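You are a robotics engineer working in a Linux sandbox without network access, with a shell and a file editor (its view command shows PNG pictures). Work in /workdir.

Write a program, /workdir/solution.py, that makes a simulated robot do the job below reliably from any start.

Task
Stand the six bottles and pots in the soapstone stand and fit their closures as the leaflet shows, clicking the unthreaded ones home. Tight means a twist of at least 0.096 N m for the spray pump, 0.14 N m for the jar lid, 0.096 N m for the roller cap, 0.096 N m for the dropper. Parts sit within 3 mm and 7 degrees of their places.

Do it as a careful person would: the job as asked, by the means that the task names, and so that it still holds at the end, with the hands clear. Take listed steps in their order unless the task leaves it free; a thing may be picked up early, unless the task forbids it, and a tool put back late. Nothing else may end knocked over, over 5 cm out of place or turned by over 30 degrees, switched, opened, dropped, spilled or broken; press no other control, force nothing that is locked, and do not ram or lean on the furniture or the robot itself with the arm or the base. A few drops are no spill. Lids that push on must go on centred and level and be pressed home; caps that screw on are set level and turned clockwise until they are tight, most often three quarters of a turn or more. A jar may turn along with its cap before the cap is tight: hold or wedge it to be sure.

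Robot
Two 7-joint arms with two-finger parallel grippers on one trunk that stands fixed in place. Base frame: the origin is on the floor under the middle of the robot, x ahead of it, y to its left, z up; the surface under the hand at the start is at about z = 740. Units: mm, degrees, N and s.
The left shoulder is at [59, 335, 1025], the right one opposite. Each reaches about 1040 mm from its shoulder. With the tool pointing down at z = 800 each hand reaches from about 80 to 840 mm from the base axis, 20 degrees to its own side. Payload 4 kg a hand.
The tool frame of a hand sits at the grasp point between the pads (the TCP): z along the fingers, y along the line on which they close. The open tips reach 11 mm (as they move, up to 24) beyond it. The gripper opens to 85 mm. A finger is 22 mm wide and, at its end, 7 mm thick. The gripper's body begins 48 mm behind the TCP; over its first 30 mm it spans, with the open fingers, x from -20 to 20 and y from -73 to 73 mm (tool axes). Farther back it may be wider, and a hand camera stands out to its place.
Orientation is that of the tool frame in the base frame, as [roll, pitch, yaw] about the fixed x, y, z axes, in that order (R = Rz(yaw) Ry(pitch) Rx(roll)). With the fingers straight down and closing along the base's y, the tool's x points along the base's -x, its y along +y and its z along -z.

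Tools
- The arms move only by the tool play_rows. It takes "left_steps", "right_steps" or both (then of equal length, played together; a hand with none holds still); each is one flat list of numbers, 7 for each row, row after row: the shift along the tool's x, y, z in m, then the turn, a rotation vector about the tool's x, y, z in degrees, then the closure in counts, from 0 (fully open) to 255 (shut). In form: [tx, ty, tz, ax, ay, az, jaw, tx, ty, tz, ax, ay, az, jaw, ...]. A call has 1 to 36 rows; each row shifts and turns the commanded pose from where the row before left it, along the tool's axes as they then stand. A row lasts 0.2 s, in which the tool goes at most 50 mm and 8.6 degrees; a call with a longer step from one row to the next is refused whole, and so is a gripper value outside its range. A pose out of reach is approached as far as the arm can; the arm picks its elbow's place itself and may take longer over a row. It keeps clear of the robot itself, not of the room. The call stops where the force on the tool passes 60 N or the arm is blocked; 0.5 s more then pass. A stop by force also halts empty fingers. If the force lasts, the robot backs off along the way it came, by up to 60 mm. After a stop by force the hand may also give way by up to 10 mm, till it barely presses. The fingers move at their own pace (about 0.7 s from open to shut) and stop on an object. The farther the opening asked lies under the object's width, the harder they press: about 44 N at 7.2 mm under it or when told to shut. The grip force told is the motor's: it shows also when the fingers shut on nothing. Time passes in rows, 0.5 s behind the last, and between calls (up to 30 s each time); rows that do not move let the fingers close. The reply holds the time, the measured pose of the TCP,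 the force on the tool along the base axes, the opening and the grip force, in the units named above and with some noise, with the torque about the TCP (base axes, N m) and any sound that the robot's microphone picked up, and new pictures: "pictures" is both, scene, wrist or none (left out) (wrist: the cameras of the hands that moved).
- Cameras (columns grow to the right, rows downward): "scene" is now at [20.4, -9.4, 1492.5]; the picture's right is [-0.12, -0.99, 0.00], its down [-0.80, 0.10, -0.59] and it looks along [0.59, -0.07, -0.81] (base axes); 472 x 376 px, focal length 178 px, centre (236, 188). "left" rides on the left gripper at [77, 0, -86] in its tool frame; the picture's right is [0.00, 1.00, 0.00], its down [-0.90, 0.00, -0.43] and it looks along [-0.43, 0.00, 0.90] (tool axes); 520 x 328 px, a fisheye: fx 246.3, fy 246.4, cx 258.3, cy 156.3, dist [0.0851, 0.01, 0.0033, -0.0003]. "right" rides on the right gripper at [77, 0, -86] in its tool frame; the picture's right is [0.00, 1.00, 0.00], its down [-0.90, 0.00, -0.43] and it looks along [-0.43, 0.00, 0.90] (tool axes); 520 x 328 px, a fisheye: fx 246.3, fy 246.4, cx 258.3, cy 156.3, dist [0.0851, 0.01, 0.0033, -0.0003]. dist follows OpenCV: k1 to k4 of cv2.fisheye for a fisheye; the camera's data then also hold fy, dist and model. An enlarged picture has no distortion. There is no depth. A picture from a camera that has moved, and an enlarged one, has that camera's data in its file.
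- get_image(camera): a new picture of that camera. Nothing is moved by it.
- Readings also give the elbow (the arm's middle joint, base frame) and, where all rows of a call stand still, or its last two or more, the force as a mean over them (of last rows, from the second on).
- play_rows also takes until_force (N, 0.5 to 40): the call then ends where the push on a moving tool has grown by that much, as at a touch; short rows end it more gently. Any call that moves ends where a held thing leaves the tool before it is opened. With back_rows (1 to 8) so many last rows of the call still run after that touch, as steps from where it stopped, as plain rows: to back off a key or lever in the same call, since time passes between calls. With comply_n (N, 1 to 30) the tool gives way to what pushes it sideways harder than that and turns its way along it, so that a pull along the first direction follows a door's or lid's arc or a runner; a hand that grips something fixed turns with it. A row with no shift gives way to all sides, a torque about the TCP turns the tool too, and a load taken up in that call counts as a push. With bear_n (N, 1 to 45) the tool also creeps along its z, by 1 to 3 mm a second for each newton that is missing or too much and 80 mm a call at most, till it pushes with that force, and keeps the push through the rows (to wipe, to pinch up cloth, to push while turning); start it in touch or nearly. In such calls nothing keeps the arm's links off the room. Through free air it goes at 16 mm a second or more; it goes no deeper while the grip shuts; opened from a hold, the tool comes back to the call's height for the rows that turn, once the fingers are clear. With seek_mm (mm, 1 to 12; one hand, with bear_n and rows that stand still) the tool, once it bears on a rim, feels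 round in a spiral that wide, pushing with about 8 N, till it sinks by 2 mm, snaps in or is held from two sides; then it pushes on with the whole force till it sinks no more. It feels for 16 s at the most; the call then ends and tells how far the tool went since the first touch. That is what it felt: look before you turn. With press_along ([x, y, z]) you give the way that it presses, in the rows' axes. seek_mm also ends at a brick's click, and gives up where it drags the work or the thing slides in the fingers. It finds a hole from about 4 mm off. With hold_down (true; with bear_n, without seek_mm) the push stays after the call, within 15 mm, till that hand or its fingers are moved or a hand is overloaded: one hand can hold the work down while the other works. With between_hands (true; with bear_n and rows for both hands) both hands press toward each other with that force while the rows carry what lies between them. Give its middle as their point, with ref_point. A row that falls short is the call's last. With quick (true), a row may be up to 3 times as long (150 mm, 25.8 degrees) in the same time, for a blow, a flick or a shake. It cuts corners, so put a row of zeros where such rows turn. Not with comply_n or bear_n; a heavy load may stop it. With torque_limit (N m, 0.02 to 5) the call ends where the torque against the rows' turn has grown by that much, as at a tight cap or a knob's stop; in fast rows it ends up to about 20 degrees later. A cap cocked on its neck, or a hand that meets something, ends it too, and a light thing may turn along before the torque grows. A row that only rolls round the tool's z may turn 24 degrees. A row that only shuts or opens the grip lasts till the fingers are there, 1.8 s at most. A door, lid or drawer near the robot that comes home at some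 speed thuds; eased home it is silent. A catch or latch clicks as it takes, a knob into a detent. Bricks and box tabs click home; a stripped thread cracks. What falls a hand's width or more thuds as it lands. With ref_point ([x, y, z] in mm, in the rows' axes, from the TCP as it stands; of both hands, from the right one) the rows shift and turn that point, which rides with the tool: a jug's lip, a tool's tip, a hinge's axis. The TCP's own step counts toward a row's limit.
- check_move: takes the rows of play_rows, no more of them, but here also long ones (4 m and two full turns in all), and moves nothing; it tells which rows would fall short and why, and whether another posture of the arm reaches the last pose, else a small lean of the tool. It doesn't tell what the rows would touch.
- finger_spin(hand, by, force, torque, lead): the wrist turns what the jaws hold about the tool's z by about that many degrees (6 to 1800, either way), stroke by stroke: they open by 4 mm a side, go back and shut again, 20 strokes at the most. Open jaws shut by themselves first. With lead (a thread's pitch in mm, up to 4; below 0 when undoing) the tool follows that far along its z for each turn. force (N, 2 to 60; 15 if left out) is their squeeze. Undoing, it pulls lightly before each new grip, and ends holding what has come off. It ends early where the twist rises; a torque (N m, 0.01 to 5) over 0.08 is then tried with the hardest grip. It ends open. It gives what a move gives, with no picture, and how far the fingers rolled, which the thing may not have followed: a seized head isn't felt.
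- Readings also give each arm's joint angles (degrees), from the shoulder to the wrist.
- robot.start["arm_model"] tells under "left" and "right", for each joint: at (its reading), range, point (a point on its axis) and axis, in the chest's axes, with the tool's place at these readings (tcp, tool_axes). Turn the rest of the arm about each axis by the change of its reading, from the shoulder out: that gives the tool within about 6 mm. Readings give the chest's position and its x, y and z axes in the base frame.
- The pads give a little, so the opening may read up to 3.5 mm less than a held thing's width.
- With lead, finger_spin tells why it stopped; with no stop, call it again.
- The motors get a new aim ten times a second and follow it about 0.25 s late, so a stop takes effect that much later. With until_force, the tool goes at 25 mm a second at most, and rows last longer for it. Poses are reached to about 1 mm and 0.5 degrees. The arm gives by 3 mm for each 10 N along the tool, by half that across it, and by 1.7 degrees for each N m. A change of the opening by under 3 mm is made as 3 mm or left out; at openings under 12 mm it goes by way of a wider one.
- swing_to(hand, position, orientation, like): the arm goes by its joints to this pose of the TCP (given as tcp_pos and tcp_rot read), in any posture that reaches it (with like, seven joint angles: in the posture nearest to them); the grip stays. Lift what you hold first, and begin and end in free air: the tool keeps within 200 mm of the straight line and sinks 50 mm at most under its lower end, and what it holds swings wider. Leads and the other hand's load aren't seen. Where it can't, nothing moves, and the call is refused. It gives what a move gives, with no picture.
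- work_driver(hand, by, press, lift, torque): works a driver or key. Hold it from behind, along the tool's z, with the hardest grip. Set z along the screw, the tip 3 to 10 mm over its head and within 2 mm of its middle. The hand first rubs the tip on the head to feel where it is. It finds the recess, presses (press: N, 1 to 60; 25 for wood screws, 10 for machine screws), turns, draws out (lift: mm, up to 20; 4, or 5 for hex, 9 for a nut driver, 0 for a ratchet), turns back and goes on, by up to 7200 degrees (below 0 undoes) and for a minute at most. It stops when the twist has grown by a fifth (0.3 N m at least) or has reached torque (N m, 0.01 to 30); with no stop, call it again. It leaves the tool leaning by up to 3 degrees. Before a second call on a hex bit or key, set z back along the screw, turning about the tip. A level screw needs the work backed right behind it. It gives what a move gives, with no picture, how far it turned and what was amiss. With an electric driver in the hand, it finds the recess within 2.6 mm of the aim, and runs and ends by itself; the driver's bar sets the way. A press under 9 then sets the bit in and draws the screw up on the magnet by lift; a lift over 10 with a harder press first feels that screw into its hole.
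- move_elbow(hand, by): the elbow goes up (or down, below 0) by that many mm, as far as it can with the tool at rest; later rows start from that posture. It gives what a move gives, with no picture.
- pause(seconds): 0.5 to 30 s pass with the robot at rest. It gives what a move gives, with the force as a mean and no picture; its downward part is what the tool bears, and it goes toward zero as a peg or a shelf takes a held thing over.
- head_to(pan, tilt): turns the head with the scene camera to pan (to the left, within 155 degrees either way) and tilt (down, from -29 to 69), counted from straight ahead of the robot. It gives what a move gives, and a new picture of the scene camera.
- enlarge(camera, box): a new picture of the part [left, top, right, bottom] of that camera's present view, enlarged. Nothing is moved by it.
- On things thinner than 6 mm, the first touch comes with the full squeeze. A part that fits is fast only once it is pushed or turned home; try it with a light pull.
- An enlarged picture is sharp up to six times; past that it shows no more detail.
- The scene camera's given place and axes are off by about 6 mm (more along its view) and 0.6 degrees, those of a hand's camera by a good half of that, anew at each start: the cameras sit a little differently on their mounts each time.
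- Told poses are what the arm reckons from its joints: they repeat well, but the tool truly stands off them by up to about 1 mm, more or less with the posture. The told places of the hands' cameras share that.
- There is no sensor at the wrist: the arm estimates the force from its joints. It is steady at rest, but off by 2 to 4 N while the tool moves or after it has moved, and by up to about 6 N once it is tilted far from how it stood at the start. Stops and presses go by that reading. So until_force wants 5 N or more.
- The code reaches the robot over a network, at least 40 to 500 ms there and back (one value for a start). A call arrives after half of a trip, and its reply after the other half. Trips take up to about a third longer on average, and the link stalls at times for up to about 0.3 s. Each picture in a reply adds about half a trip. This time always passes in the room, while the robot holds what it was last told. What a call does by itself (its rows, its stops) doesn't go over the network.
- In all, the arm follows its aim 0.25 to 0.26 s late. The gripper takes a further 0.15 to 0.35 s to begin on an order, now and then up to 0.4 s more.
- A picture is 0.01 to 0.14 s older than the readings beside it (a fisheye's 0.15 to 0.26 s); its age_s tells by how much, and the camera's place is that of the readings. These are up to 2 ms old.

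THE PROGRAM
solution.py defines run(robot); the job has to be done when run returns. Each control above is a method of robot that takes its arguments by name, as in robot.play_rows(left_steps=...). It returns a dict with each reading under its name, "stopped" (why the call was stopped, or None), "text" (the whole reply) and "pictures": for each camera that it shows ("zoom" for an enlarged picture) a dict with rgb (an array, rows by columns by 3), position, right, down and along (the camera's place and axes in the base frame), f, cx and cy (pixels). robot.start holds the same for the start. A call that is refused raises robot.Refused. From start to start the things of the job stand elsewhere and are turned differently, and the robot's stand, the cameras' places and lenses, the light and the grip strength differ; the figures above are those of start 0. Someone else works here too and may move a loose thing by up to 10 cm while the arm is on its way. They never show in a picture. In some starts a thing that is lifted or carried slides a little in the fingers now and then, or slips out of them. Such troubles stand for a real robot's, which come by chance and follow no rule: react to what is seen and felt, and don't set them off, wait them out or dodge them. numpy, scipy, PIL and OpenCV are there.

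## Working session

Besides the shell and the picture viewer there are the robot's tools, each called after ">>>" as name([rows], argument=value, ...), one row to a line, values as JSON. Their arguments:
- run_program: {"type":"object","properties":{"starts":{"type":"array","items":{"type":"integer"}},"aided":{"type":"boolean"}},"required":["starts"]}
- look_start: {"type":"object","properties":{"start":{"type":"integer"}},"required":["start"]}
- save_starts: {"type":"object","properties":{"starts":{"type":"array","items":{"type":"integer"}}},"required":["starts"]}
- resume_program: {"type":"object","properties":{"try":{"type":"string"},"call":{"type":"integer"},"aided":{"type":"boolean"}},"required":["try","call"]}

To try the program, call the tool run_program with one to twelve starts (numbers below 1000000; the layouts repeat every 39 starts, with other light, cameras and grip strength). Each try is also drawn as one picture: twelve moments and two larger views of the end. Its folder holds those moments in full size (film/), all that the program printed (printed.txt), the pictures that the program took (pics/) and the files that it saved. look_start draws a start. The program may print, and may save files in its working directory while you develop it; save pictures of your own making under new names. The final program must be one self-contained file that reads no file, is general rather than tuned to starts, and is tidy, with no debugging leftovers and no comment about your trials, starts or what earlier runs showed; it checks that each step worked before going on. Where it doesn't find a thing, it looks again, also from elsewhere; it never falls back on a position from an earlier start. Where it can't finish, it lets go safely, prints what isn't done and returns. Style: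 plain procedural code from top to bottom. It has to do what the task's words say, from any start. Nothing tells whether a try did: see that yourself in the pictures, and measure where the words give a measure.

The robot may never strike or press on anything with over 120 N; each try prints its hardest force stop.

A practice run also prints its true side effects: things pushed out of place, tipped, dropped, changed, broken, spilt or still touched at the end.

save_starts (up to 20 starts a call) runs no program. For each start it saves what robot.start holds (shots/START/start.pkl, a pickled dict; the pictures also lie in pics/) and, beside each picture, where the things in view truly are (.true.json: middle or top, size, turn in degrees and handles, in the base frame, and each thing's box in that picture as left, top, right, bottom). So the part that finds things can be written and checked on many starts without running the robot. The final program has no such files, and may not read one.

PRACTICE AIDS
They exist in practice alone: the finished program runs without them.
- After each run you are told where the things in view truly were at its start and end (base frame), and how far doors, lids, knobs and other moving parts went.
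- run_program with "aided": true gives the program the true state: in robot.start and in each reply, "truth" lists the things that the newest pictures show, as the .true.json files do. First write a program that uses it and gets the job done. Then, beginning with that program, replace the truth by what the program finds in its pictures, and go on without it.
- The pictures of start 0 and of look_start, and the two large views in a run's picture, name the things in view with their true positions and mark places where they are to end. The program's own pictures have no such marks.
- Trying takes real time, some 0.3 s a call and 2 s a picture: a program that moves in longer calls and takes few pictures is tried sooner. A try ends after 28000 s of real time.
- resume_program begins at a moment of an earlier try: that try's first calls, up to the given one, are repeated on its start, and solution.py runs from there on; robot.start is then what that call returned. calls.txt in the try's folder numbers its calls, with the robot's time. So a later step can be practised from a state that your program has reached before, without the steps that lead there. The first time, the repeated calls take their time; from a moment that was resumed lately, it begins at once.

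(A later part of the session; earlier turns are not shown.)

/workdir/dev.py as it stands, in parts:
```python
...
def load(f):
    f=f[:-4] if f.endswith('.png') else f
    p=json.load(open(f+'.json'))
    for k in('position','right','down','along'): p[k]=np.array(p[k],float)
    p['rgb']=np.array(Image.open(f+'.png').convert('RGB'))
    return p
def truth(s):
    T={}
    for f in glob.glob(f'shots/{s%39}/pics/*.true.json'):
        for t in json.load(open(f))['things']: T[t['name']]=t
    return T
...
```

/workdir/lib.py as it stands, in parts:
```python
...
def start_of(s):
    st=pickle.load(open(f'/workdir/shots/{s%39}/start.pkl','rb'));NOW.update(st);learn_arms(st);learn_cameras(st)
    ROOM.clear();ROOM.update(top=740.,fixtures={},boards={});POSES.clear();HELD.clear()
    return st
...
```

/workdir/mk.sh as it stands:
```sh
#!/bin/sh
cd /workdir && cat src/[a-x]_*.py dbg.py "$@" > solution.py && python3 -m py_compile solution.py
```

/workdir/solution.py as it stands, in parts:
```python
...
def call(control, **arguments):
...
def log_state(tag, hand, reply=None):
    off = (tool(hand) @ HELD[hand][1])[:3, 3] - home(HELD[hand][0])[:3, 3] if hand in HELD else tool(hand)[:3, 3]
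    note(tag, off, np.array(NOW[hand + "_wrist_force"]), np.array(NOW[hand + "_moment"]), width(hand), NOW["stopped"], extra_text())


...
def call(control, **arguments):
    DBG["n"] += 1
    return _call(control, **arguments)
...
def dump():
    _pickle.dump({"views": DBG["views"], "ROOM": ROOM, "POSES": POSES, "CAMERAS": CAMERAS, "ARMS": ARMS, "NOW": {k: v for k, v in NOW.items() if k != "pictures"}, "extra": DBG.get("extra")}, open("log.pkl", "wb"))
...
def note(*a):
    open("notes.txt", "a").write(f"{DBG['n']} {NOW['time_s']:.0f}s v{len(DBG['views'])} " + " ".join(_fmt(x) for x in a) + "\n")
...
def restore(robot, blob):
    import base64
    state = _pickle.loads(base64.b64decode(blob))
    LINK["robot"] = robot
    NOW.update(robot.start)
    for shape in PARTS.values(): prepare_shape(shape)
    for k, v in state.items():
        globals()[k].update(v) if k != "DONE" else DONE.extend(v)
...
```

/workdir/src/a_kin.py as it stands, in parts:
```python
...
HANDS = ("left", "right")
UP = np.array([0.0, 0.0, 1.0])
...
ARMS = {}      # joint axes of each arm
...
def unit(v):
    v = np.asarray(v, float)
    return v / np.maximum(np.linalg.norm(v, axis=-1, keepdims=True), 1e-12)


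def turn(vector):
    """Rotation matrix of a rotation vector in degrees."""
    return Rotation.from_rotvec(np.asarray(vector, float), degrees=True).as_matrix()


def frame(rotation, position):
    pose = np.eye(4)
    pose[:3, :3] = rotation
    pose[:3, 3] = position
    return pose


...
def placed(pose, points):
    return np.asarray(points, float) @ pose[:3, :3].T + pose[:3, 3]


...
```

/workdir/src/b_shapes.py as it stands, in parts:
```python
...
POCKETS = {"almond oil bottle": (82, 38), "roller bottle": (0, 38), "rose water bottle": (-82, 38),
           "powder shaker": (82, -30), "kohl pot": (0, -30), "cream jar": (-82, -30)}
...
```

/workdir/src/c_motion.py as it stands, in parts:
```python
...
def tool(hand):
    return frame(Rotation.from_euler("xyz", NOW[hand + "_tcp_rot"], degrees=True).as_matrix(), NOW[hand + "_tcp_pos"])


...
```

```bash
cd /workdir; cat > sh.sh <<'EOF'
#!/bin/bash
# show notes compactly: sh.sh RUN [from] [to]
sed -n "${2:-1},${3:-\$}p" /workdir/runs/$1/notes.txt | sed -E 's/(left|right) joints allow a turn about the tool.s z of: \[[^]]*\]//; s/(left|right) joints allow.*//; s/stopped in row ([0-9]+) \((left|right) hand\): the force on the tool changed[^/]*/TOUCH\1/; s/stopped in row ([0-9]+) \((left|right) hand\): the torque grew[^/]*/TORQUE\1/; s/ None / /; s/\[ +/[/g; s/ +/ /g' | grep -v CHECKPOINT | cut -c1-${W:-210}
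EOF
chmod +x sh.sh; ./sh.sh 011_start9 91 | grep -v 'arrive\|last look\| grip '; cat runs/011_start9/setbacks.txt; tail -3 runs/011_start9/calls.txt | cut -c1-300
```

```text
454 628s v141 hold spray nozzle 0.33 [0.04 0.01 0.12] [-0. 0.21 0. ] 14.70
457 632s v142 hold spray nozzle 0.33 [-0.11 0.14 0.06] [0.01 0.11 -0. ] 14.70
457 632s v142 seat spray nozzle (0.74 0.81) [-0.38 0.01 -0.01] [-0.02 0. 0. ]
458 633s v142 over [-0.16 -0.17 12.21] [1.8 -0.9 0.6] [0.33 0.1 -0.16] 14.70 
459 636s v142 down [0.49 0.05 5.51] [-0.1 -0.9 1.5] [0.38 -0.06 -0.07] 14.70 TOUCH10/ stopped in row 10 (left hand): the force on the tool changed by as much as was asked; the commanded pose now lies on the row
460 637s v142 bear 10 [0.87 -0.38 4.82] [-0.4 0.8 9.8] [0.37 0. -0.07] 14.70 left_mean force: [-0.33, 0.56, 8.14] / right_mean force: [-0.36, 0.31, -0.24] / 
461 639s v142 bear 20 [1.97 -1.33 0.24] [-2.2 1.6 19.6] [0.32 -0.11 -0.01] 14.70 left_mean force: [-1.99, 1.77, 16.06] / right_mean force: [-0.37, 0.29, -0.24] / / heard: snap
462 641s v142 bear 32 [2.2 -2.08 -8.06] [-4.1 3.7 31. ] [0.13 0.26 -0.15] 14.70 left_mean force: [-3.25, 3.05, 26.04] / right_mean force: [-0.36, 0.29, -0.23] / 
463 643s v142 bear 45 [2.68 -2.37 -7.95] [-6.3 6.1 44.9] [0.25 0.42 -0.13] 14.70 left_mean force: [-6.19, 5.88, 42.93] / right_mean force: [-0.36, 0.32, -0.23] / 
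465 646s v142 SETBACK spray nozzle the left hand did not get there: None
479 661s v146 inspect spray cap 0.72 <[770.6 82.8 753.3] t90.0> (0.72 0.72)
479 661s v146 plan spray cap r c10.1 w26 pl13 pick40 put50 tipz12
489 679s v148 hold spray cap 0.40 [0.32 -0.01 -0.18] [0. -0.08 -0. ] 25.60
495 692s v149 hold spray cap 0.27 [-0.34 0. -0.1 ] [0.02 -0.01 -0.02] 25.60
497 695s v149 park spray cap True [0.2 0.54 0.33]
512 715s v153 inspect spray cap 0.65 <[362. 16.1 740.1] t0.0> (0.65 0.65)
512 715s v153 plan spray cap r c1.6 w26 pl13 pick20 put20 tipz7 None
521 728s v155 hold spray cap 0.50 [0.27 0.22 0.01] [0.02 -0.36 0.01] 25.60
525 733s v156 hold spray cap 0.52 [0.2 -0.19 0.01] [0. 0.04 0. ] 25.60
525 733s v156 seat spray cap (0.86 0.39) [0.3 0.16 0. ] [0.01 -0. -0. ]
526 734s v156 over [-0.24 -0.34 18.08] [-1.1 0.3 2.9] [-0.14 -0.19 0.05] 25.60 
527 739s v156 down [0.25 -0.09 1.16] [-1.5 -0.3 1.6] [0.19 -0.31 -0.05] 25.60 TOUCH20/ stopped in row 20 (right hand): the force on the tool changed by as much as was asked; the commanded pose now lies on the r
528 741s v156 bear 10 [0.72 0.52 1.09] [-3.2 -1.3 10.8] [0.1 -0.13 0.09] 25.60 left_mean force: [0.44, 1.36, 0.72] / right_mean force: [-2.85, -1.23, 8.86] / 
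529 742s v156 bear 20 [1.37 1.95 1.05] [-4.6 -1.8 20.8] [0.2 -0.11 0.04] 25.60 left_mean force: [0.43, 1.35, 0.7] / right_mean force: [-4.33, -1.75, 18.2] / 
530 744s v156 bear 32 [0.38 1.38 -12.44] [-4.8 -3.4 26.2] [0.25 0.08 0.18] 25.90 left_mean force: [0.4, 0.78, 1.07] / right_mean force: [-4.55, -2.72, 24.49] / / heard: snap
531 746s v156 bear 45 [0.27 1.72 -28.03] [-9.1 -6.2 44.6] [-0.06 0.58 0.3 ] 25.60 left_mean force: [0.42, 0.66, 1.18] / right_mean force: [-6.78, -4.05, 33.05] / 
533 749s v156 SETBACK spray cap the right hand did not get there: None
547 765s v160 inspect roller ball insert 0.73 <[485.2 207.9 750. ] t100.1> (0.73 0.72)
547 765s v160 plan roller ball insert l c13.5 w17 pl7 pick40 put60 tipz10 None
560 788s v162 hold roller ball insert 0.32 [-0.18 0.06 0.08] [0. 0.08 0. ] 15.40
565 800s v163 hold roller ball insert 0.34 [0.6 -0.19 0.54] [-0.01 -0.01 -0.02] 15.40
565 800s v163 seat roller ball insert (0.53 0.46) [-0.18 -0.26 0.01] [0.02 -0. 0. ]
566 801s v163 over [-0.15 0.09 11.93] [-0.9 -2.1 0.8] [0.27 -0.06 -0.22] 15.40 
567 805s v163 down [0.12 -0.24 0.9 ] [-1.9 -1.1 2.3] [0.23 -0.1 -0.13] 15.40 TOUCH14/ stopped in row 14 (left hand): the force on the tool changed by as much as was asked; the commanded pose now lies on the row
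568 806s v163 bear 10 [0.35 -0.62 0.79] [-3. 0.3 9.6] [0.08 0.05 -0.19] 15.40 left_mean force: [-2.79, 0.08, 8.05] / right_mean force: [0.01, 0.42, -0.16] / 
569 809s v163 bear 20 [0.25 -0.57 -0.71] [-2.8 2.1 18.2] [0. 0.12 -0.29] 15.40 left_mean force: [-3.46, 1.73, 17.75] / right_mean force: [0.02, 0.4, -0.17] / / heard: snap
570 810s v163 bear 32 [0.13 -0.69 -0.73] [-5.8 5.6 32.3] [-0.15 0.31 -0.33] 15.40 left_mean force: [-5.42, 5.23, 29.53] / right_mean force: [0.02, 0.41, -0.17] / 
571 812s v163 bear 45 [1.38 0.5 -4.8 ] [-6.8 8.7 43.2] [-0.33 0.64 -0.58] 15.70 left_mean force: [-7.15, 7.96, 40.53] / right_mean force: [0.01, 0.4, -0.17] / 
573 816s v163 SETBACK roller ball insert the left hand did not get there: None
585 829s v167 inspect roller cap 0.39 <[499.9 352.2 752. ] t90.0> (0.39 0.39)
585 829s v167 plan roller cap l c9.8 w24 pl7 pick42 put50 tipz13
595 847s v169 hold roller cap 0.11 [-0.48 -0.46 0.03] [-0.05 0.02 -0.06] 23.70
601 859s v170 hold roller cap 0.28 [0.7 -0.16 0.5 ] [0.02 -0.16 0.03] 23.70
603 862s v170 park roller cap False [0.28 -0.21 -0.43]
617 879s v174 inspect roller cap 0.20 <[362.5 15.1 740.5] t0.0> (0.20 0.20)
617 879s v174 plan roller cap l c1.8 w24 pl13 pick0 put0 tipz7 None
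626 891s v176 hold roller cap 0.32 [0.52 -0.42 -0.21] [0.03 0.3 0. ] 24.00
631 898s v177 hold roller cap 0.30 [0.49 0.08 -0.35] [-0.01 0.08 0. ] 24.00
631 898s v177 seat roller cap (0.67 0.68) [-0.12 -0.15 -0.01] [0. -0.05 -0.02]
632 899s v177 over [0.09 0.29 17.32] [1.3 -0.6 1.8] [0.29 0.11 -0.05] 24.00 
633 902s v177 down [0.09 0.29 7.62] [0.1 0.3 2.2] [0.08 -0.08 -0.02] 24.00 TOUCH13/ stopped in row 13 (left hand): the force on the tool changed by as much as was asked; the commanded pose now lies on the row's
634 904s v177 twist 0 16 [0.02 0.31 7.42] [-0.1 0.9 4.4] [0.17 0.16 -0.17] 24.00 
635 905s v177 twist 0 24 [-0.5 -0.02 7.32] [1.3 -0.3 0.8] [0.08 0.1 0. ] 24.00 TORQUE4/ stopped in row 4 (left hand): the torque grew by the amount asked; the commanded pose is now the measured one
646 917s v180 seated roller cap 0.37 [0.16 -0.5 6.86] 0.39 -144.24
660 940s v184 inspect dropper 0.45 <[779.3 -462.1 781.1] t114.3> (0.45 0.45)
660 940s v184 plan dropper r c14.6 w25 pl13 pick42 put75 tipz61 None
669 956s v186 hold dropper 0.51 [0.44 0. 0.54] [-0.05 -0.9 0.19] 25.00
671 958s v186 SETBACK dropper swing_to was refused: it found no way there; nothing moved
686 979s v190 inspect inner disc 0.72 <[670.5 206.9 751.4] t0.1> (0.72 0.72)
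686 979s v190 plan inner disc l c6.0 w12 pl13 pick0 put3 tipz6 None
695 990s v192 hold inner disc 0.51 [-0.15 -0.5 -0.07] [-0.05 0.17 0. ] 12.20
700 997s v193 hold inner disc 0.57 [-0.06 -0.39 -0.02] [-0.05 -0.05 0. ] 12.20
700 997s v193 seat inner disc (0.46 0.54) [0.23 0.05 -0. ] [0.01 -0. 0.07]
701 998s v193 over [0.38 0.17 8.61] [0.1 -0.4 0.3] [0.21 -0.19 -0.2 ] 12.20 
702 1002s v193 down [-0.92 -0.53 -4.29] [-0.7 -1.3 3.7] [0.19 -0.33 -0.15] 12.20 
703 1003s v193 bear 10 [-0.4 -1.6 -7.97] [-0.7 -2.8 7.1] [0.24 -0.21 -0.18] 12.20 left_mean force: [-0.63, -2.48, 7.16] / right_mean force: [0.69, 0.2, 0.89] / 
704 1005s v193 bear 20 [-0.23 -1.79 -8.07] [-3.6 0.9 20. ] [0.35 -0.14 -0.17] 12.20 left_mean force: [-3.17, 0.38, 18.26] / right_mean force: [0.7, 0.2, 0.87] / 
705 1007s v193 bear 32 [-0.06 -2.11 -8.57] [-6.3 4. 31.4] [0.53 -0.05 -0.15] 12.20 left_mean force: [-6.14, 3.68, 30.1] / right_mean force: [0.7, 0.21, 0.88] / 
706 1008s v193 bear 45 [0.25 -2.44 -8.77] [-8.7 6.6 45.3] [0.66 0. -0.1 ] 12.20 left_mean force: [-8.38, 6.42, 43.0] / right_mean force: [0.72, 0.22, 0.89] / 
708 1012s v193 SETBACK inner disc the left hand did not get there: None
722 1029s v197 inspect jar lid 0.49 <[761.6 22.8 740.8] t0.1> (0.49 0.49)
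722 1029s v197 plan jar lid l c1.9 w50 pl13 pick10 put12 tipz6 None
731 1042s v199 hold jar lid 0.62 [0.77 0.17 -1.14] [0.03 -0.3 0.01] 49.60
736 1053s v200 hold jar lid 0.57 [-0.18 -0.56 -0.04] [0.05 0. 0.01] 49.60
736 1053s v200 seat jar lid (0.62 0.27) [0.47 -0.32 -0. ] [-0.01 0. -0.03]
737 1055s v200 over [0.52 -0.29 13.65] [-0.2 -0.4 0.4] [0.37 -0.28 -0.09] 49.60 
738 1059s v200 down [-0.88 0.21 -1.15] [0.8 -1.9 0.9] [0.3 0.03 -0.17] 49.60 TOUCH17/ stopped in row 17 (left hand): the force on the tool changed by as much as was asked; the commanded pose now lies on the row
739 1060s v200 twist 0 16 [-0.35 0.01 -1.45] [-2.2 -0.3 4.8] [0.23 -0.14 -0.16] 49.60 
740 1062s v200 twist 0 32 [-0.59 0.13 -1.44] [-1.3 -1.8 3.9] [-0.1 0.01 -0.16] 49.60 
741 1063s v200 twist 0 48 [-0.49 -0.21 -1.64] [-2.8 -3. 6. ] [0.3 -0.11 -0.19] 49.60 
745 1069s v200 twist 1 16 [1.28 0.42 -4.24] [-1.6 -0.3 5.5] [0.2 -0.22 -0.01] 49.90 
746 1071s v200 twist 1 32 [1.05 -0.07 -4.44] [-0.9 -0.3 5. ] [0.26 -0.23 -0.15] 49.90 
747 1072s v200 twist 1 48 [1.21 -0.76 -4.54] [-1.4 0. 4.4] [0.14 -0.26 0.03] 49.90 
751 1079s v200 twist 2 13 [1.65 1.78 -7.35] [0.3 -0.1 0.6] [0.23 0.03 -0.04] 49.90 TORQUE4/ stopped in row 4 (left hand): the torque grew by the amount asked; the commanded pose is now the measured one
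768 1100s v203 seated jar lid 0.34 [0.44 -2.2 -3.65] 3.53 -103.63
781 1121s v207 inspect kohl stick 0.58 <[752.5 -308. 759. ] t93.0> (0.58 0.58)
781 1121s v207 plan kohl stick r c7.8 w14 pl13 pick17 put20 tipz38
788 1134s v208 SETBACK kohl stick the right hand did not get there: stopped in row 3 (right hand): the held thing left the tool; the commanded pose is now the measured one
289 396.9 ('the powder shaker is not where it was',)
465 646.4 ('the left hand did not get there: None',)
533 749.2 ('the right hand did not get there: None',)
573 815.8 ('the left hand did not get there: None',)
671 957.6 ('swing_to was refused: it found no way there; nothing moved',)
708 1011.9 ('the left hand did not get there: None',)
788 1133.5 ('the right hand did not get there: stopped in row 3 (right hand): the held thing left the tool; the commanded pose is now the measured one',)
788 1134.3 s play_rows
789 1135.7 s play_rows
790 1140.1 s play_rows
```

View /workdir/runs/011_start9/film.png

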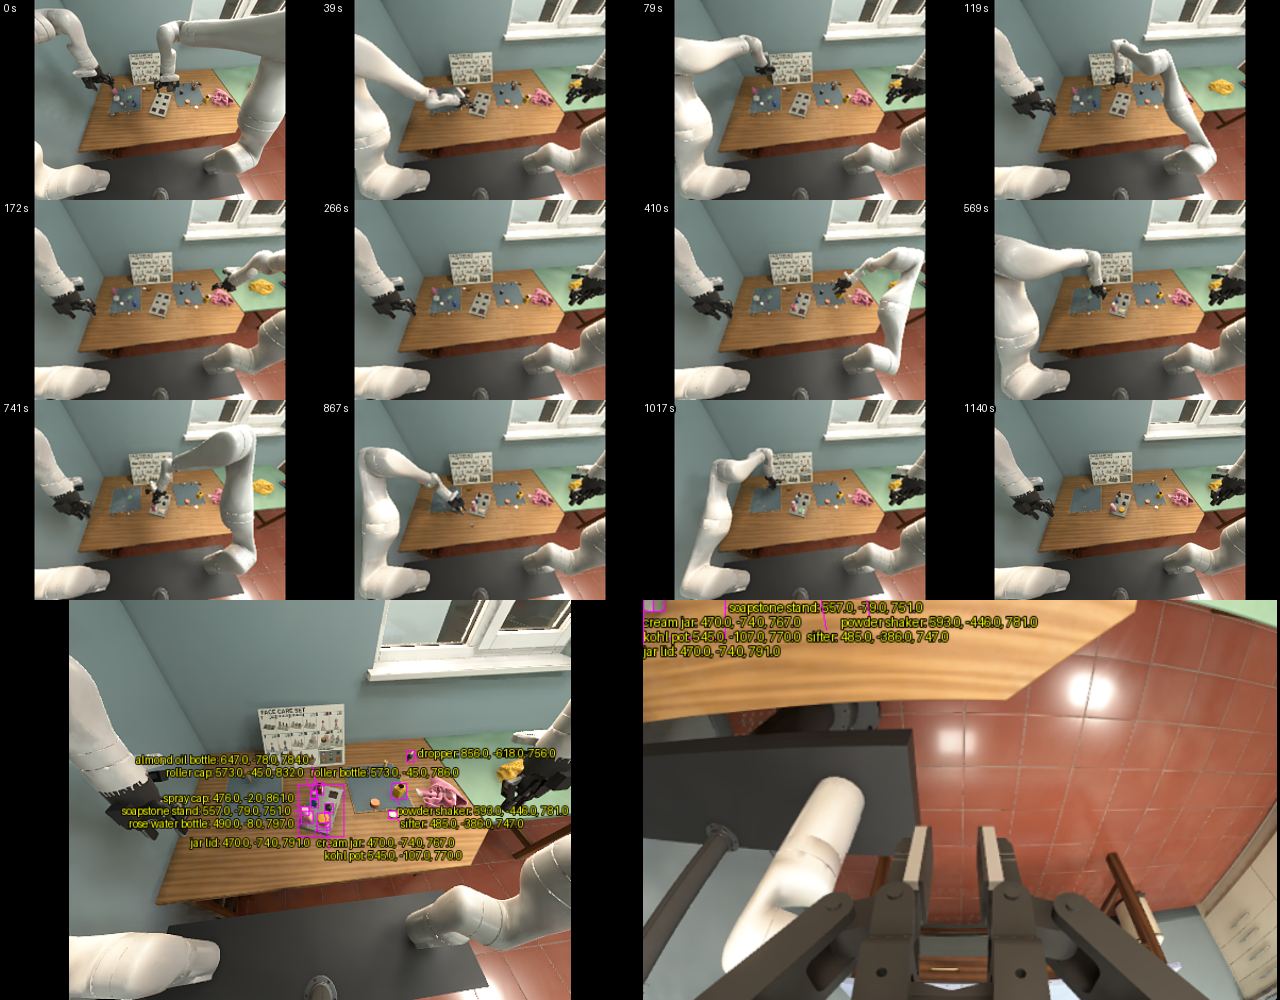

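```bash
cd /workdir; sed -n '1,3p;630,636p' runs/011_start9/calls.txt | cut -c1-200; grep CHECKPOINT runs/011_start9/notes.txt | cut -c1-60 | tr '\n' ';'
cat > res.sh <<'EOF'
#!/bin/bash
# res.sh RUN LABEL xfile : build solution.py with the checkpoint state embedded
cd /workdir && python3 - "$1" "$2" <<'PY'
import pickle,sys,base64
C=[c for c in pickle.load(open(f'runs/{sys.argv[1]}/checks.pkl','rb')) if c[1]==sys.argv[2] or str(c[0])==sys.argv[2]][0]
open('/tmp/blob.py','w').write(f'\nBLOB = {base64.b64encode(pickle.dumps(C[2]))!r}\n');print('n',C[0],C[1])
PY
./mk.sh /tmp/blob.py $3
EOF
chmod +x res.sh
cat > x6.py <<'EOF'
def run(robot):
    restore(robot, BLOB)
    hand = "left"
    try:
        r = call("pause", seconds=0.5)
        print(r["text"]); print([k for k in r])
        for k in range(9):
            r = call("finger_spin", hand=hand, by=90, lead=3, force=15, torque=0.15)
            log_state("spin", hand)
            note([l for l in r["text"].splitlines() if not l.startswith(("left_", "right_", "chest", "head"))])
        print(r["text"])
    finally:
        dump()
EOF
./res.sh 011_start9 "down roller cap" x6.py
```

```text
1 5.9 s swing_to
2 15.0 s swing_to
3 15.1 s get_image
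630 897.5 s pause
631 897.6 s enlarge
632 899.1 s play_rows
633 902.2 s play_rows
634 903.6 s play_rows
635 904.8 s play_rows
636 906.1 s play_rows
148 178s v66 CHECKPOINT begin almond oil bottle;192 260s v76 CHECKPOINT begin roller bottle;235 318s v86 CHECKPOINT begin rose water bottle;276 378s v96 CHECKPOINT begin powder shaker;289 397s v100 CHECKPOINT begin kohl pot;326 456s v110 CHECKPOINT begin cream jar;368 516s v120 CHECKPOINT begin spray pump;403 563s v128 CHECKPOINT down spray pump;433 601s v135 CHECKPOINT begin spray nozzle;459 636s v142 CHECKPOINT down spray nozzle;465 646s v142 CHECKPOINT begin spray cap;527 739s v156 CHECKPOINT down spray cap;533 749s v156 CHECKPOINT begin roller ball insert;567 805s v163 CHECKPOINT down roller ball insert;573 816s v163 CHECKPOINT begin roller cap;633 902s v177 CHECKPOINT down roller cap;646 917s v180 CHECKPOINT begin dropper;673 960s v186 CHECKPOINT begin inner disc;702 1002s v193 CHECKPOINT down inner disc;708 1012s v193 CHECKPOINT begin jar lid;738 1059s v200 CHECKPOINT down jar lid;768 1100s v203 CHECKPOINT begin kohl stick;790 1136s v208 CHECKPOINT begin sifter;790 1136s v208 CHECKPOINT begin shaker cap;n 633 down roller cap
```

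>>> resume_program(try="runs/011_start9", call=633)

```text
start 9: the program ran to its end; ended at 1054 s after 10 calls; force stops 0; side effects: none; picture: runs/012_start9/film.png
truly, at the start (base frame, mm): soapstone stand middle [557.0, -79.0, 751.0], turned -24.0 degrees; rose water bottle middle [732.0, 347.0, 793.0], turned 35.0 degrees; roller bottle middle [565.0, 156.0, 786.0], turned -111.0 degrees; almond oil bottle middle [698.0, -426.0, 784.0], turned 8.0 degrees; cream jar middle [663.0, 328.0, 767.0], turned -90.0 degrees; kohl pot middle [661.0, -293.0, 770.0], turned -177.0 degrees; powder shaker middle [542.0, -489.0, 781.0], turned 121.0 degrees; inner disc middle [670.0, 207.0, 757.0], turned -54.0 degrees; spray pump middle [607.0, 290.0, 762.0], turned 53.0 degrees; spray nozzle middle [617.0, 221.0, 757.0], turned 157.0 degrees; spray cap middle [769.0, 70.0, 753.0], turned 173.0 degrees; jar lid middle [761.0, 23.0, 752.0], turned -36.0 degrees; roller ball insert middle [495.0, 206.0, 748.0], turned -58.0 degrees; roller cap middle [494.0, 339.0, 752.0], turned 70.0 degrees; dropper middle [770.0, -502.0, 762.0], turned -90.0 degrees; sifter middle [485.0, -386.0, 747.0], turned 97.0 degrees
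truly, at the end (base frame, mm): soapstone stand middle [557.0, -79.0, 751.0], turned -24.0 degrees; rose water bottle middle [498.0, -12.0, 793.0], turned -23.0 degrees; roller bottle middle [572.0, -45.0, 786.0], turned -27.0 degrees; almond oil bottle middle [647.0, -78.0, 784.0], turned -24.0 degrees; cream jar middle [470.0, -74.0, 767.0], turned -114.0 degrees; kohl pot middle [545.0, -107.0, 770.0], turned -24.0 degrees; powder shaker middle [593.0, -446.0, 781.0], turned 121.0 degrees; inner disc middle [670.0, 207.0, 757.0], turned -54.0 degrees; spray pump middle [498.0, -12.0, 814.0], turned 25.0 degrees; spray nozzle middle [498.0, -12.0, 861.0], turned 138.0 degrees; spray cap middle [498.0, -12.0, 859.0], turned 31.0 degrees; jar lid middle [761.0, 23.0, 752.0], turned -36.0 degrees; roller ball insert middle [572.0, -45.0, 826.0], turned 72.0 degrees; roller cap middle [572.0, -45.0, 826.0], turned 87.0 degrees; dropper middle [770.0, -502.0, 762.0], turned -90.0 degrees; sifter middle [485.0, -386.0, 747.0], turned 97.0 degrees
time_s: 903.3
left_tcp_pos: [573.1, -45.4, 849.0]
left_tcp_rot: [179.8, 0.9, -143.5]
left_wrist_force: [0.1, 0.4, 2.0]
left_mean force: [0.11, 0.36, 2.07]
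left_moment: [0.09, -0.09, -0.04]
left_gripper_width: 24.0
left_finger_force: 18.1
left_joint angles: [35.9, 54.3, -1.5, 56.6, 2.3, 69.0, 105.9]
left_elbow: [340.0, 134.1, 1270.0]
right_tcp_pos: [280.3, -540.0, 1079.9]
right_tcp_rot: [-179.9, 9.8, 0.1]
right_wrist_force: [0.6, 0.6, 0.9]
right_mean force: [0.59, 0.61, 0.86]
right_moment: [-0.25, 0.09, 0.09]
right_gripper_width: 35.8
right_finger_force: 0.1
right_joint angles: [-34.2, 4.8, 4.0, 96.1, 5.7, 86.9, 37.6]
right_elbow: [85.9, -354.0, 1443.9]
chest position: [0.1, 0.0, 1024.9]
chest axes: [[1.0, 0.0, 0.0], [0.0, 1.0, 0.0], [0.0, 0.0, 1.0]]
head pan, tilt: [-6.3, 52.3]
['stopped', 'text', 'time_s', 'left_tcp_pos', 'left_tcp_rot', 'left_wrist_force', 'left_mean force', 'left_moment', 'left_gripper_width', 'left_finger_force', 'left_joint angles', 'left_elbow', 'right_tcp_pos', 'right_tcp_rot', 'right_wrist_force', 'right_mean force', 'right_moment', 'right_gripper_width', 'right_finger_force', 'right_joint angles', 'right_elbow', 'chest position', 'chest axes', 'head pan, tilt', 'pictures']
time_s: 1053.8
left_tcp_pos: [571.2, -43.5, 844.4]
left_tcp_rot: [-178.4, -0.2, -154.3]
left_wrist_force: [1.3, -0.4, 0.4]
left_mean force: [1.37, -0.38, 0.47]
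left_moment: [0.19, 0.06, -0.13]
left_gripper_width: 35.8
left_finger_force: 0.0
left_joint angles: [25.6, 55.6, -23.9, 59.3, 20.2, 67.4, 107.0]
left_elbow: [373.9, 185.9, 1265.0]
right_tcp_pos: [280.3, -540.0, 1079.9]
right_tcp_rot: [-179.9, 9.8, 0.1]
right_wrist_force: [0.4, 0.5, 0.3]
right_mean force: [0.32, 0.53, 0.29]
right_moment: [-0.02, -0.04, 0.03]
right_gripper_width: 35.8
right_finger_force: 0.0
right_joint angles: [-34.2, 4.8, 4.0, 96.1, 5.7, 86.9, 37.6]
right_elbow: [85.9, -354.0, 1443.9]
chest position: [0.1, 0.0, 1024.9]
chest axes: [[1.0, 0.0, 0.0], [0.0, 1.0, 0.0], [0.0, 0.0, 1.0]]
head pan, tilt: [-6.3, 52.3]
fingers rolled: 2.0
strokes: 2
stopped: the twist at the wrist rose to the torque asked for
```

```bash
cd /workdir; d=$(ls runs | tail -1); echo $d; W=420 ./sh.sh $d; W=170 ./sh.sh 011_start6 | grep -v 'arrive\|last look\| grip \| over \| seat '; cat runs/011_start6/setbacks.txt | head -5
```

```text
012_start9
2 917s v0 spin [-0.23 0.11 7.02] [0.6 0.2 0.3] [0.01 0.19 -0.18] 35.50 left_mean force: [0.72, 0.26, 0.12] / right_mean force: [0.59, 0.62, 0.82] / fingers rolled: 90.0 / strokes: 2
2 917s v0 (time_s: 917.4 fingers rolled: 90.0 strokes: 2)
3 931s v0 spin [0.05 0.62 6.22] [0.2 -0.5 1.1] [0.15 -0.1 -0.05] 35.50 left_mean force: [0.22, -0.61, 0.8] / right_mean force: [0.29, 0.73, 0.48] / fingers rolled: 90.0 / strokes: 2
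3 931s v0 (time_s: 931.0 fingers rolled: 90.0 strokes: 2)
4 952s v0 spin [-1.65 -0.59 5.92] [1.2 -0.8 -0.1] [0.18 0.07 -0.21] 35.50 left_mean force: [1.18, -0.77, -0.15] / right_mean force: [0.11, 0.2, 0.45] / fingers rolled: 90.0 / strokes: 2
4 952s v0 (time_s: 951.9 fingers rolled: 90.0 strokes: 2)
5 966s v0 spin [-1.65 1.1 5.32] [-0.1 0.4 -0.1] [0.04 -0.13 -0.23] 35.50 left_mean force: [0.01, 0.0, -0.23] / right_mean force: [0.12, 0.21, 0.39] / fingers rolled: 90.0 / strokes: 2
5 966s v0 (time_s: 966.0 fingers rolled: 90.0 strokes: 2)
6 987s v0 spin [-1.64 0.19 4.53] [0.1 -0.8 0.6] [0.13 -0.13 -0.33] 35.50 left_mean force: [0.1, -0.75, 0.59] / right_mean force: [0.33, 0.34, 0.1] / fingers rolled: 90.0 / strokes: 2
6 987s v0 (time_s: 986.6 fingers rolled: 90.0 strokes: 2)
7 1001s v0 spin [-1.94 0.81 4.02] [-0.4 1.6 -0.1] [-0.27 -0.14 -0.24] 35.50 left_mean force: [-0.34, 1.59, -0.06] / right_mean force: [0.27, 0.38, 0.32] / fingers rolled: 90.0 / strokes: 2
7 1001s v0 (time_s: 1000.9 fingers rolled: 90.0 strokes: 2)
8 1021s v0 spin [-1.01 0.61 3.44] [1.3 -0.4 0.7] [0.34 0.15 -0.03] 35.50 left_mean force: [1.29, -0.42, 0.76] / right_mean force: [0.3, 0.46, 0.3] / fingers rolled: 90.0 / strokes: 2
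8 1021s v0 (time_s: 1021.4 fingers rolled: 90.0 strokes: 2)
9 1035s v0 spin [-1.87 1.01 3.03] [0.2 -0.3 0.1] [0.25 -0.16 -0.13] 35.80 left_mean force: [0.16, -0.42, 0.11] / right_mean force: [0.25, 0.43, 0.37] / fingers rolled: 90.0 / strokes: 2
9 1035s v0 (time_s: 1035.4 fingers rolled: 90.0 strokes: 2)
10 1054s v0 spin [-1.97 0.65 2.85] [1.3 -0.4 0.4] [0.19 0.06 -0.13] 35.80 the twist at the wrist rose to the torque asked for left_mean force: [1.37, -0.38, 0.47] / right_mean force: [0.32, 0.53, 0.29] / fingers rolled: 2.0 / strokes: 2
10 1054s v0 (time_s: 1053.8 fingers rolled: 2.0 strokes: 2 stopped: the twist at the wrist rose to the torque asked for)
150 235s v66 missing ()
162 273s v70 inspect almond oil bottle 0.61 <[738.2 -496.9 749.4] t0.1> (0.61 0.61)
162 273s v70 plan almond oil bottle r c0.8 w32 pl13 pick0 put0 tipz18 None
173 292s v72 hold almond oil bottle 0.26 [-0.28 0.29 -0.32] [0.2 -0. -0.02] 31.80
178 301s v73 hold almond oil bottle 0.18 [0.13 -0.17 -0.09] [-0.03 0.22 -0. ] 31.80
180 307s v73 down [0.09 -0.3 2.15] [-0.3 -0.6 0.9] [0.06 0.03 0.06] 31.80 TOUCH17/ stopped in row 17 (right hand): the force on the tool changed by as much as was asked; 
193 323s v76 seated almond oil bottle 0.28 [0.65 0.15 1.61] 0.20 -0.04
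206 348s v80 inspect roller bottle 0.67 <[491.4 385.5 740.9] t0.0> (0.67 0.67)
206 348s v80 plan roller bottle l c3.3 w26 pl13 pick20 put20 tipz27 None
217 365s v82 hold roller bottle 0.45 [-0.14 0.84 -0.04] [0.4 0.03 -0.08] 25.90
222 374s v83 hold roller bottle 0.50 [0.12 -0.66 0.23] [0.06 0.18 -0.09] 25.90
224 381s v83 down [0.16 0.37 2.49] [0.3 1.1 1.8] [-0.18 0.11 0.14] 25.90 TOUCH17/ stopped in row 17 (left hand): the force on the tool changed by as much as was asked; th
237 398s v86 seated roller bottle 0.39 [0.22 0.62 3.4 ] 0.28 0.47
252 420s v90 inspect rose water bottle 0.56 <[820.3 267.7 759. ] t89.9> (0.56 0.56)
252 420s v90 plan rose water bottle l c1.0 w36 pl13 pick20 put20 tipz56
261 438s v92 hold rose water bottle 0.44 [-0.4 0.33 -0.32] [-0.07 0.08 0.28] 36.00
266 450s v93 hold rose water bottle 0.41 [1. -0.48 0.41] [0.09 -0.01 -0.37] 36.00
268 455s v93 park rose water bottle True [0.72 0.15 1.15]
282 476s v97 inspect rose water bottle 0.61 <[441.2 -0.8 759.2] t90.0> (0.61 0.61)
282 476s v97 plan rose water bottle r c8.2 w36 pl13 pick30 put60 tipz30
292 503s v98 SETBACK rose water bottle the right hand did not get there: stopped in row 3 (right hand): the held thing left the tool; the commanded pose is now the measur
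294 506s v98 SETBACK powder shaker the right hand can't look at [615. -554. 765.]
294 506s v98 SETBACK kohl pot the right hand can't look at [644. -316. 769.]
294 506s v98 SETBACK cream jar the right hand has no free way to [280. -540. 1080.]
294 506s v98 SETBACK roller ball insert the right hand has no free way to [280. -540. 1080.]
294 506s v98 SETBACK roller cap the right hand has no free way to [280. -540. 1080.]
294 506s v98 SETBACK dropper the right hand can't look at [683. -505. 761.]
292 503.1 ('the right hand did not get there: stopped in row 3 (right hand): the held thing left the tool; the commanded pose is now the measured one',)
294 505.9 ('the right hand has no free way to [ 514. -494.  832.]',)
294 505.9 ('the right hand has no free way to [ 554. -454.  832.]',)
294 505.9 ('the right hand has no free way to [ 521. -477.  840.]',)
294 505.9 ('the right hand has no free way to [ 519. -522.  862.]',)
```

```bash
cd /workdir; W=170 ./sh.sh 011_start27 | grep -v 'arrive\|last look\| grip \| over \| seat \|can.t look\|no free way'; cat > t31.py <<'EOF'
exec(open('lib.py').read())
for s in range(39):
    start_of(s);T=truth(s)['soapstone stand'];S=frame(turn(UP*T['yaw']),[*T['centre'][:2],763]);out=[]
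    for n,z in (('rose water bottle',74),('roller bottle',70),('almond oil bottle',56),('cream jar',33)):
        p=placed(S,[*POCKETS[n],-13+z+23]);res=[]
        for h in HANDS:
            sh=ARMS[h]['point'][1];u,l,e=np.linalg.norm(np.diff([*ARMS[h]['point'][[1,3,5]],ARMS[h]['tcp']],axis=0),axis=1)
            o=unit((p-sh)*[1,1,0]);R=np.sqrt(u*u+l*l+2*u*l*np.cos(np.radians(20)))
            res.append(next((a for a in range(0,60) if np.linalg.norm(p-20*UP+(e+20)*(UP*np.cos(np.radians(a))-o*np.sin(np.radians(a)))-sh)<R),99))
        out.append(res)
    if max(min(r) for r in out)>0: print(s,out)
print(u,l,e)
EOF
python3 t31.py
```

```text
151 210s v66 missing ()
163 256s v70 inspect almond oil bottle 0.50 <[688.3 -522.9 749.4] t0.2> (0.50 0.50)
163 256s v70 plan almond oil bottle r c1.0 w32 pl13 pick0 put0 tipz18 None
174 273s v72 hold almond oil bottle 0.25 [0.05 0.14 0.08] [0.05 -0.21 0.01] 32.00
177 278s v73 hold almond oil bottle 0.26 [0.02 0.01 -0.15] [0. 0.12 0. ] 32.00
179 282s v73 down [-0.51 0.28 12.32] [0.8 0.1 -0.9] [-0.02 0.2 0.11] 32.00 TOUCH10/ stopped in row 10 (right hand): the force on the tool changed by as much as was asked;
192 299s v76 seated almond oil bottle -0.14 [0.33 0.23 10.71] 0.10 0.42
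205 322s v80 inspect roller bottle 0.53 <[485.9 235.4 740.7] t0.1> (0.53 0.53)
205 322s v80 plan roller bottle l c1.3 w26 pl13 pick10 put10 tipz25 None
216 340s v82 hold roller bottle 0.33 [0.26 0.03 0.33] [0.02 0.06 -0.01] 25.90
221 349s v83 hold roller bottle 0.50 [0.16 -0.02 -0.27] [0.04 0.29 -0.02] 25.90
223 354s v83 down [0.23 -0.26 2.56] [-2.1 1. 8. ] [0.2 0.02 0.12] 25.90 
225 358s v83 SETBACK roller bottle the left hand did not get there: None
238 374s v87 inspect rose water bottle 0.67 <[780.6 252.1 750.8] t0.2> (0.67 0.67)
238 374s v87 plan rose water bottle l c4.0 w36 pl13 pick10 put10 tipz31 None
249 391s v89 hold rose water bottle 0.48 [-0.59 0.09 -0.23] [0. 0.18 -0. ] 36.00
253 400s v89 SETBACK rose water bottle swing_to was refused: it found no way there; nothing moved
269 420s v93 inspect powder shaker 0.84 <[586.2 -471.1 749.4] t0.2> (0.84 0.84)
269 420s v93 plan powder shaker r c0.9 w42 pl13 pick0 put0 tipz22 None
273 426s v94 SETBACK powder shaker the powder shaker is not where it was
285 441s v98 inspect kohl pot 0.53 <[829.3 -371.3 754.9] t90.0> (0.53 0.53)
285 441s v98 plan kohl pot r c8.9 w30 pl7 pick20 put20 tipz-1
293 465s v99 SETBACK kohl pot the fingers met something on the way to the kohl pot
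306 489s v103 inspect cream jar 0.76 <[651.6 314.2 750. ] t0.1> (0.76 0.76)
306 489s v103 plan cream jar l c6.1 w42 pl13 pick10 put10 tipz24 None
315 503s v105 hold cream jar 0.71 [-0.6 -0.2 0.35] [-0.01 -0.01 -0.07] 41.30
320 510s v106 hold cream jar 0.67 [-0.1 -0.42 -0.29] [-0.02 -0.1 -0.07] 41.30
322 516s v106 down [0.06 -0.66 1.6 ] [-1.5 2.4 7.3] [-0.03 -0.01 0.04] 41.30 
324 518s v106 SETBACK cream jar the left hand did not get there: None
337 538s v110 inspect dropper 0.45 <[818.7 -425.3 762.4] t90.0> (0.45 0.45)
337 538s v110 plan dropper None
10 [[0, 0], [0, 0], [3, 3], [0, 0]]
19 [[10, 3], [15, 0], [21, 0], [0, 0]]
20 [[0, 0], [4, 0], [16, 5], [0, 0]]
32 [[1, 11], [7, 5], [13, 0], [0, 1]]
420.81388997988165 314.3953084891694 309.5002100160838
```

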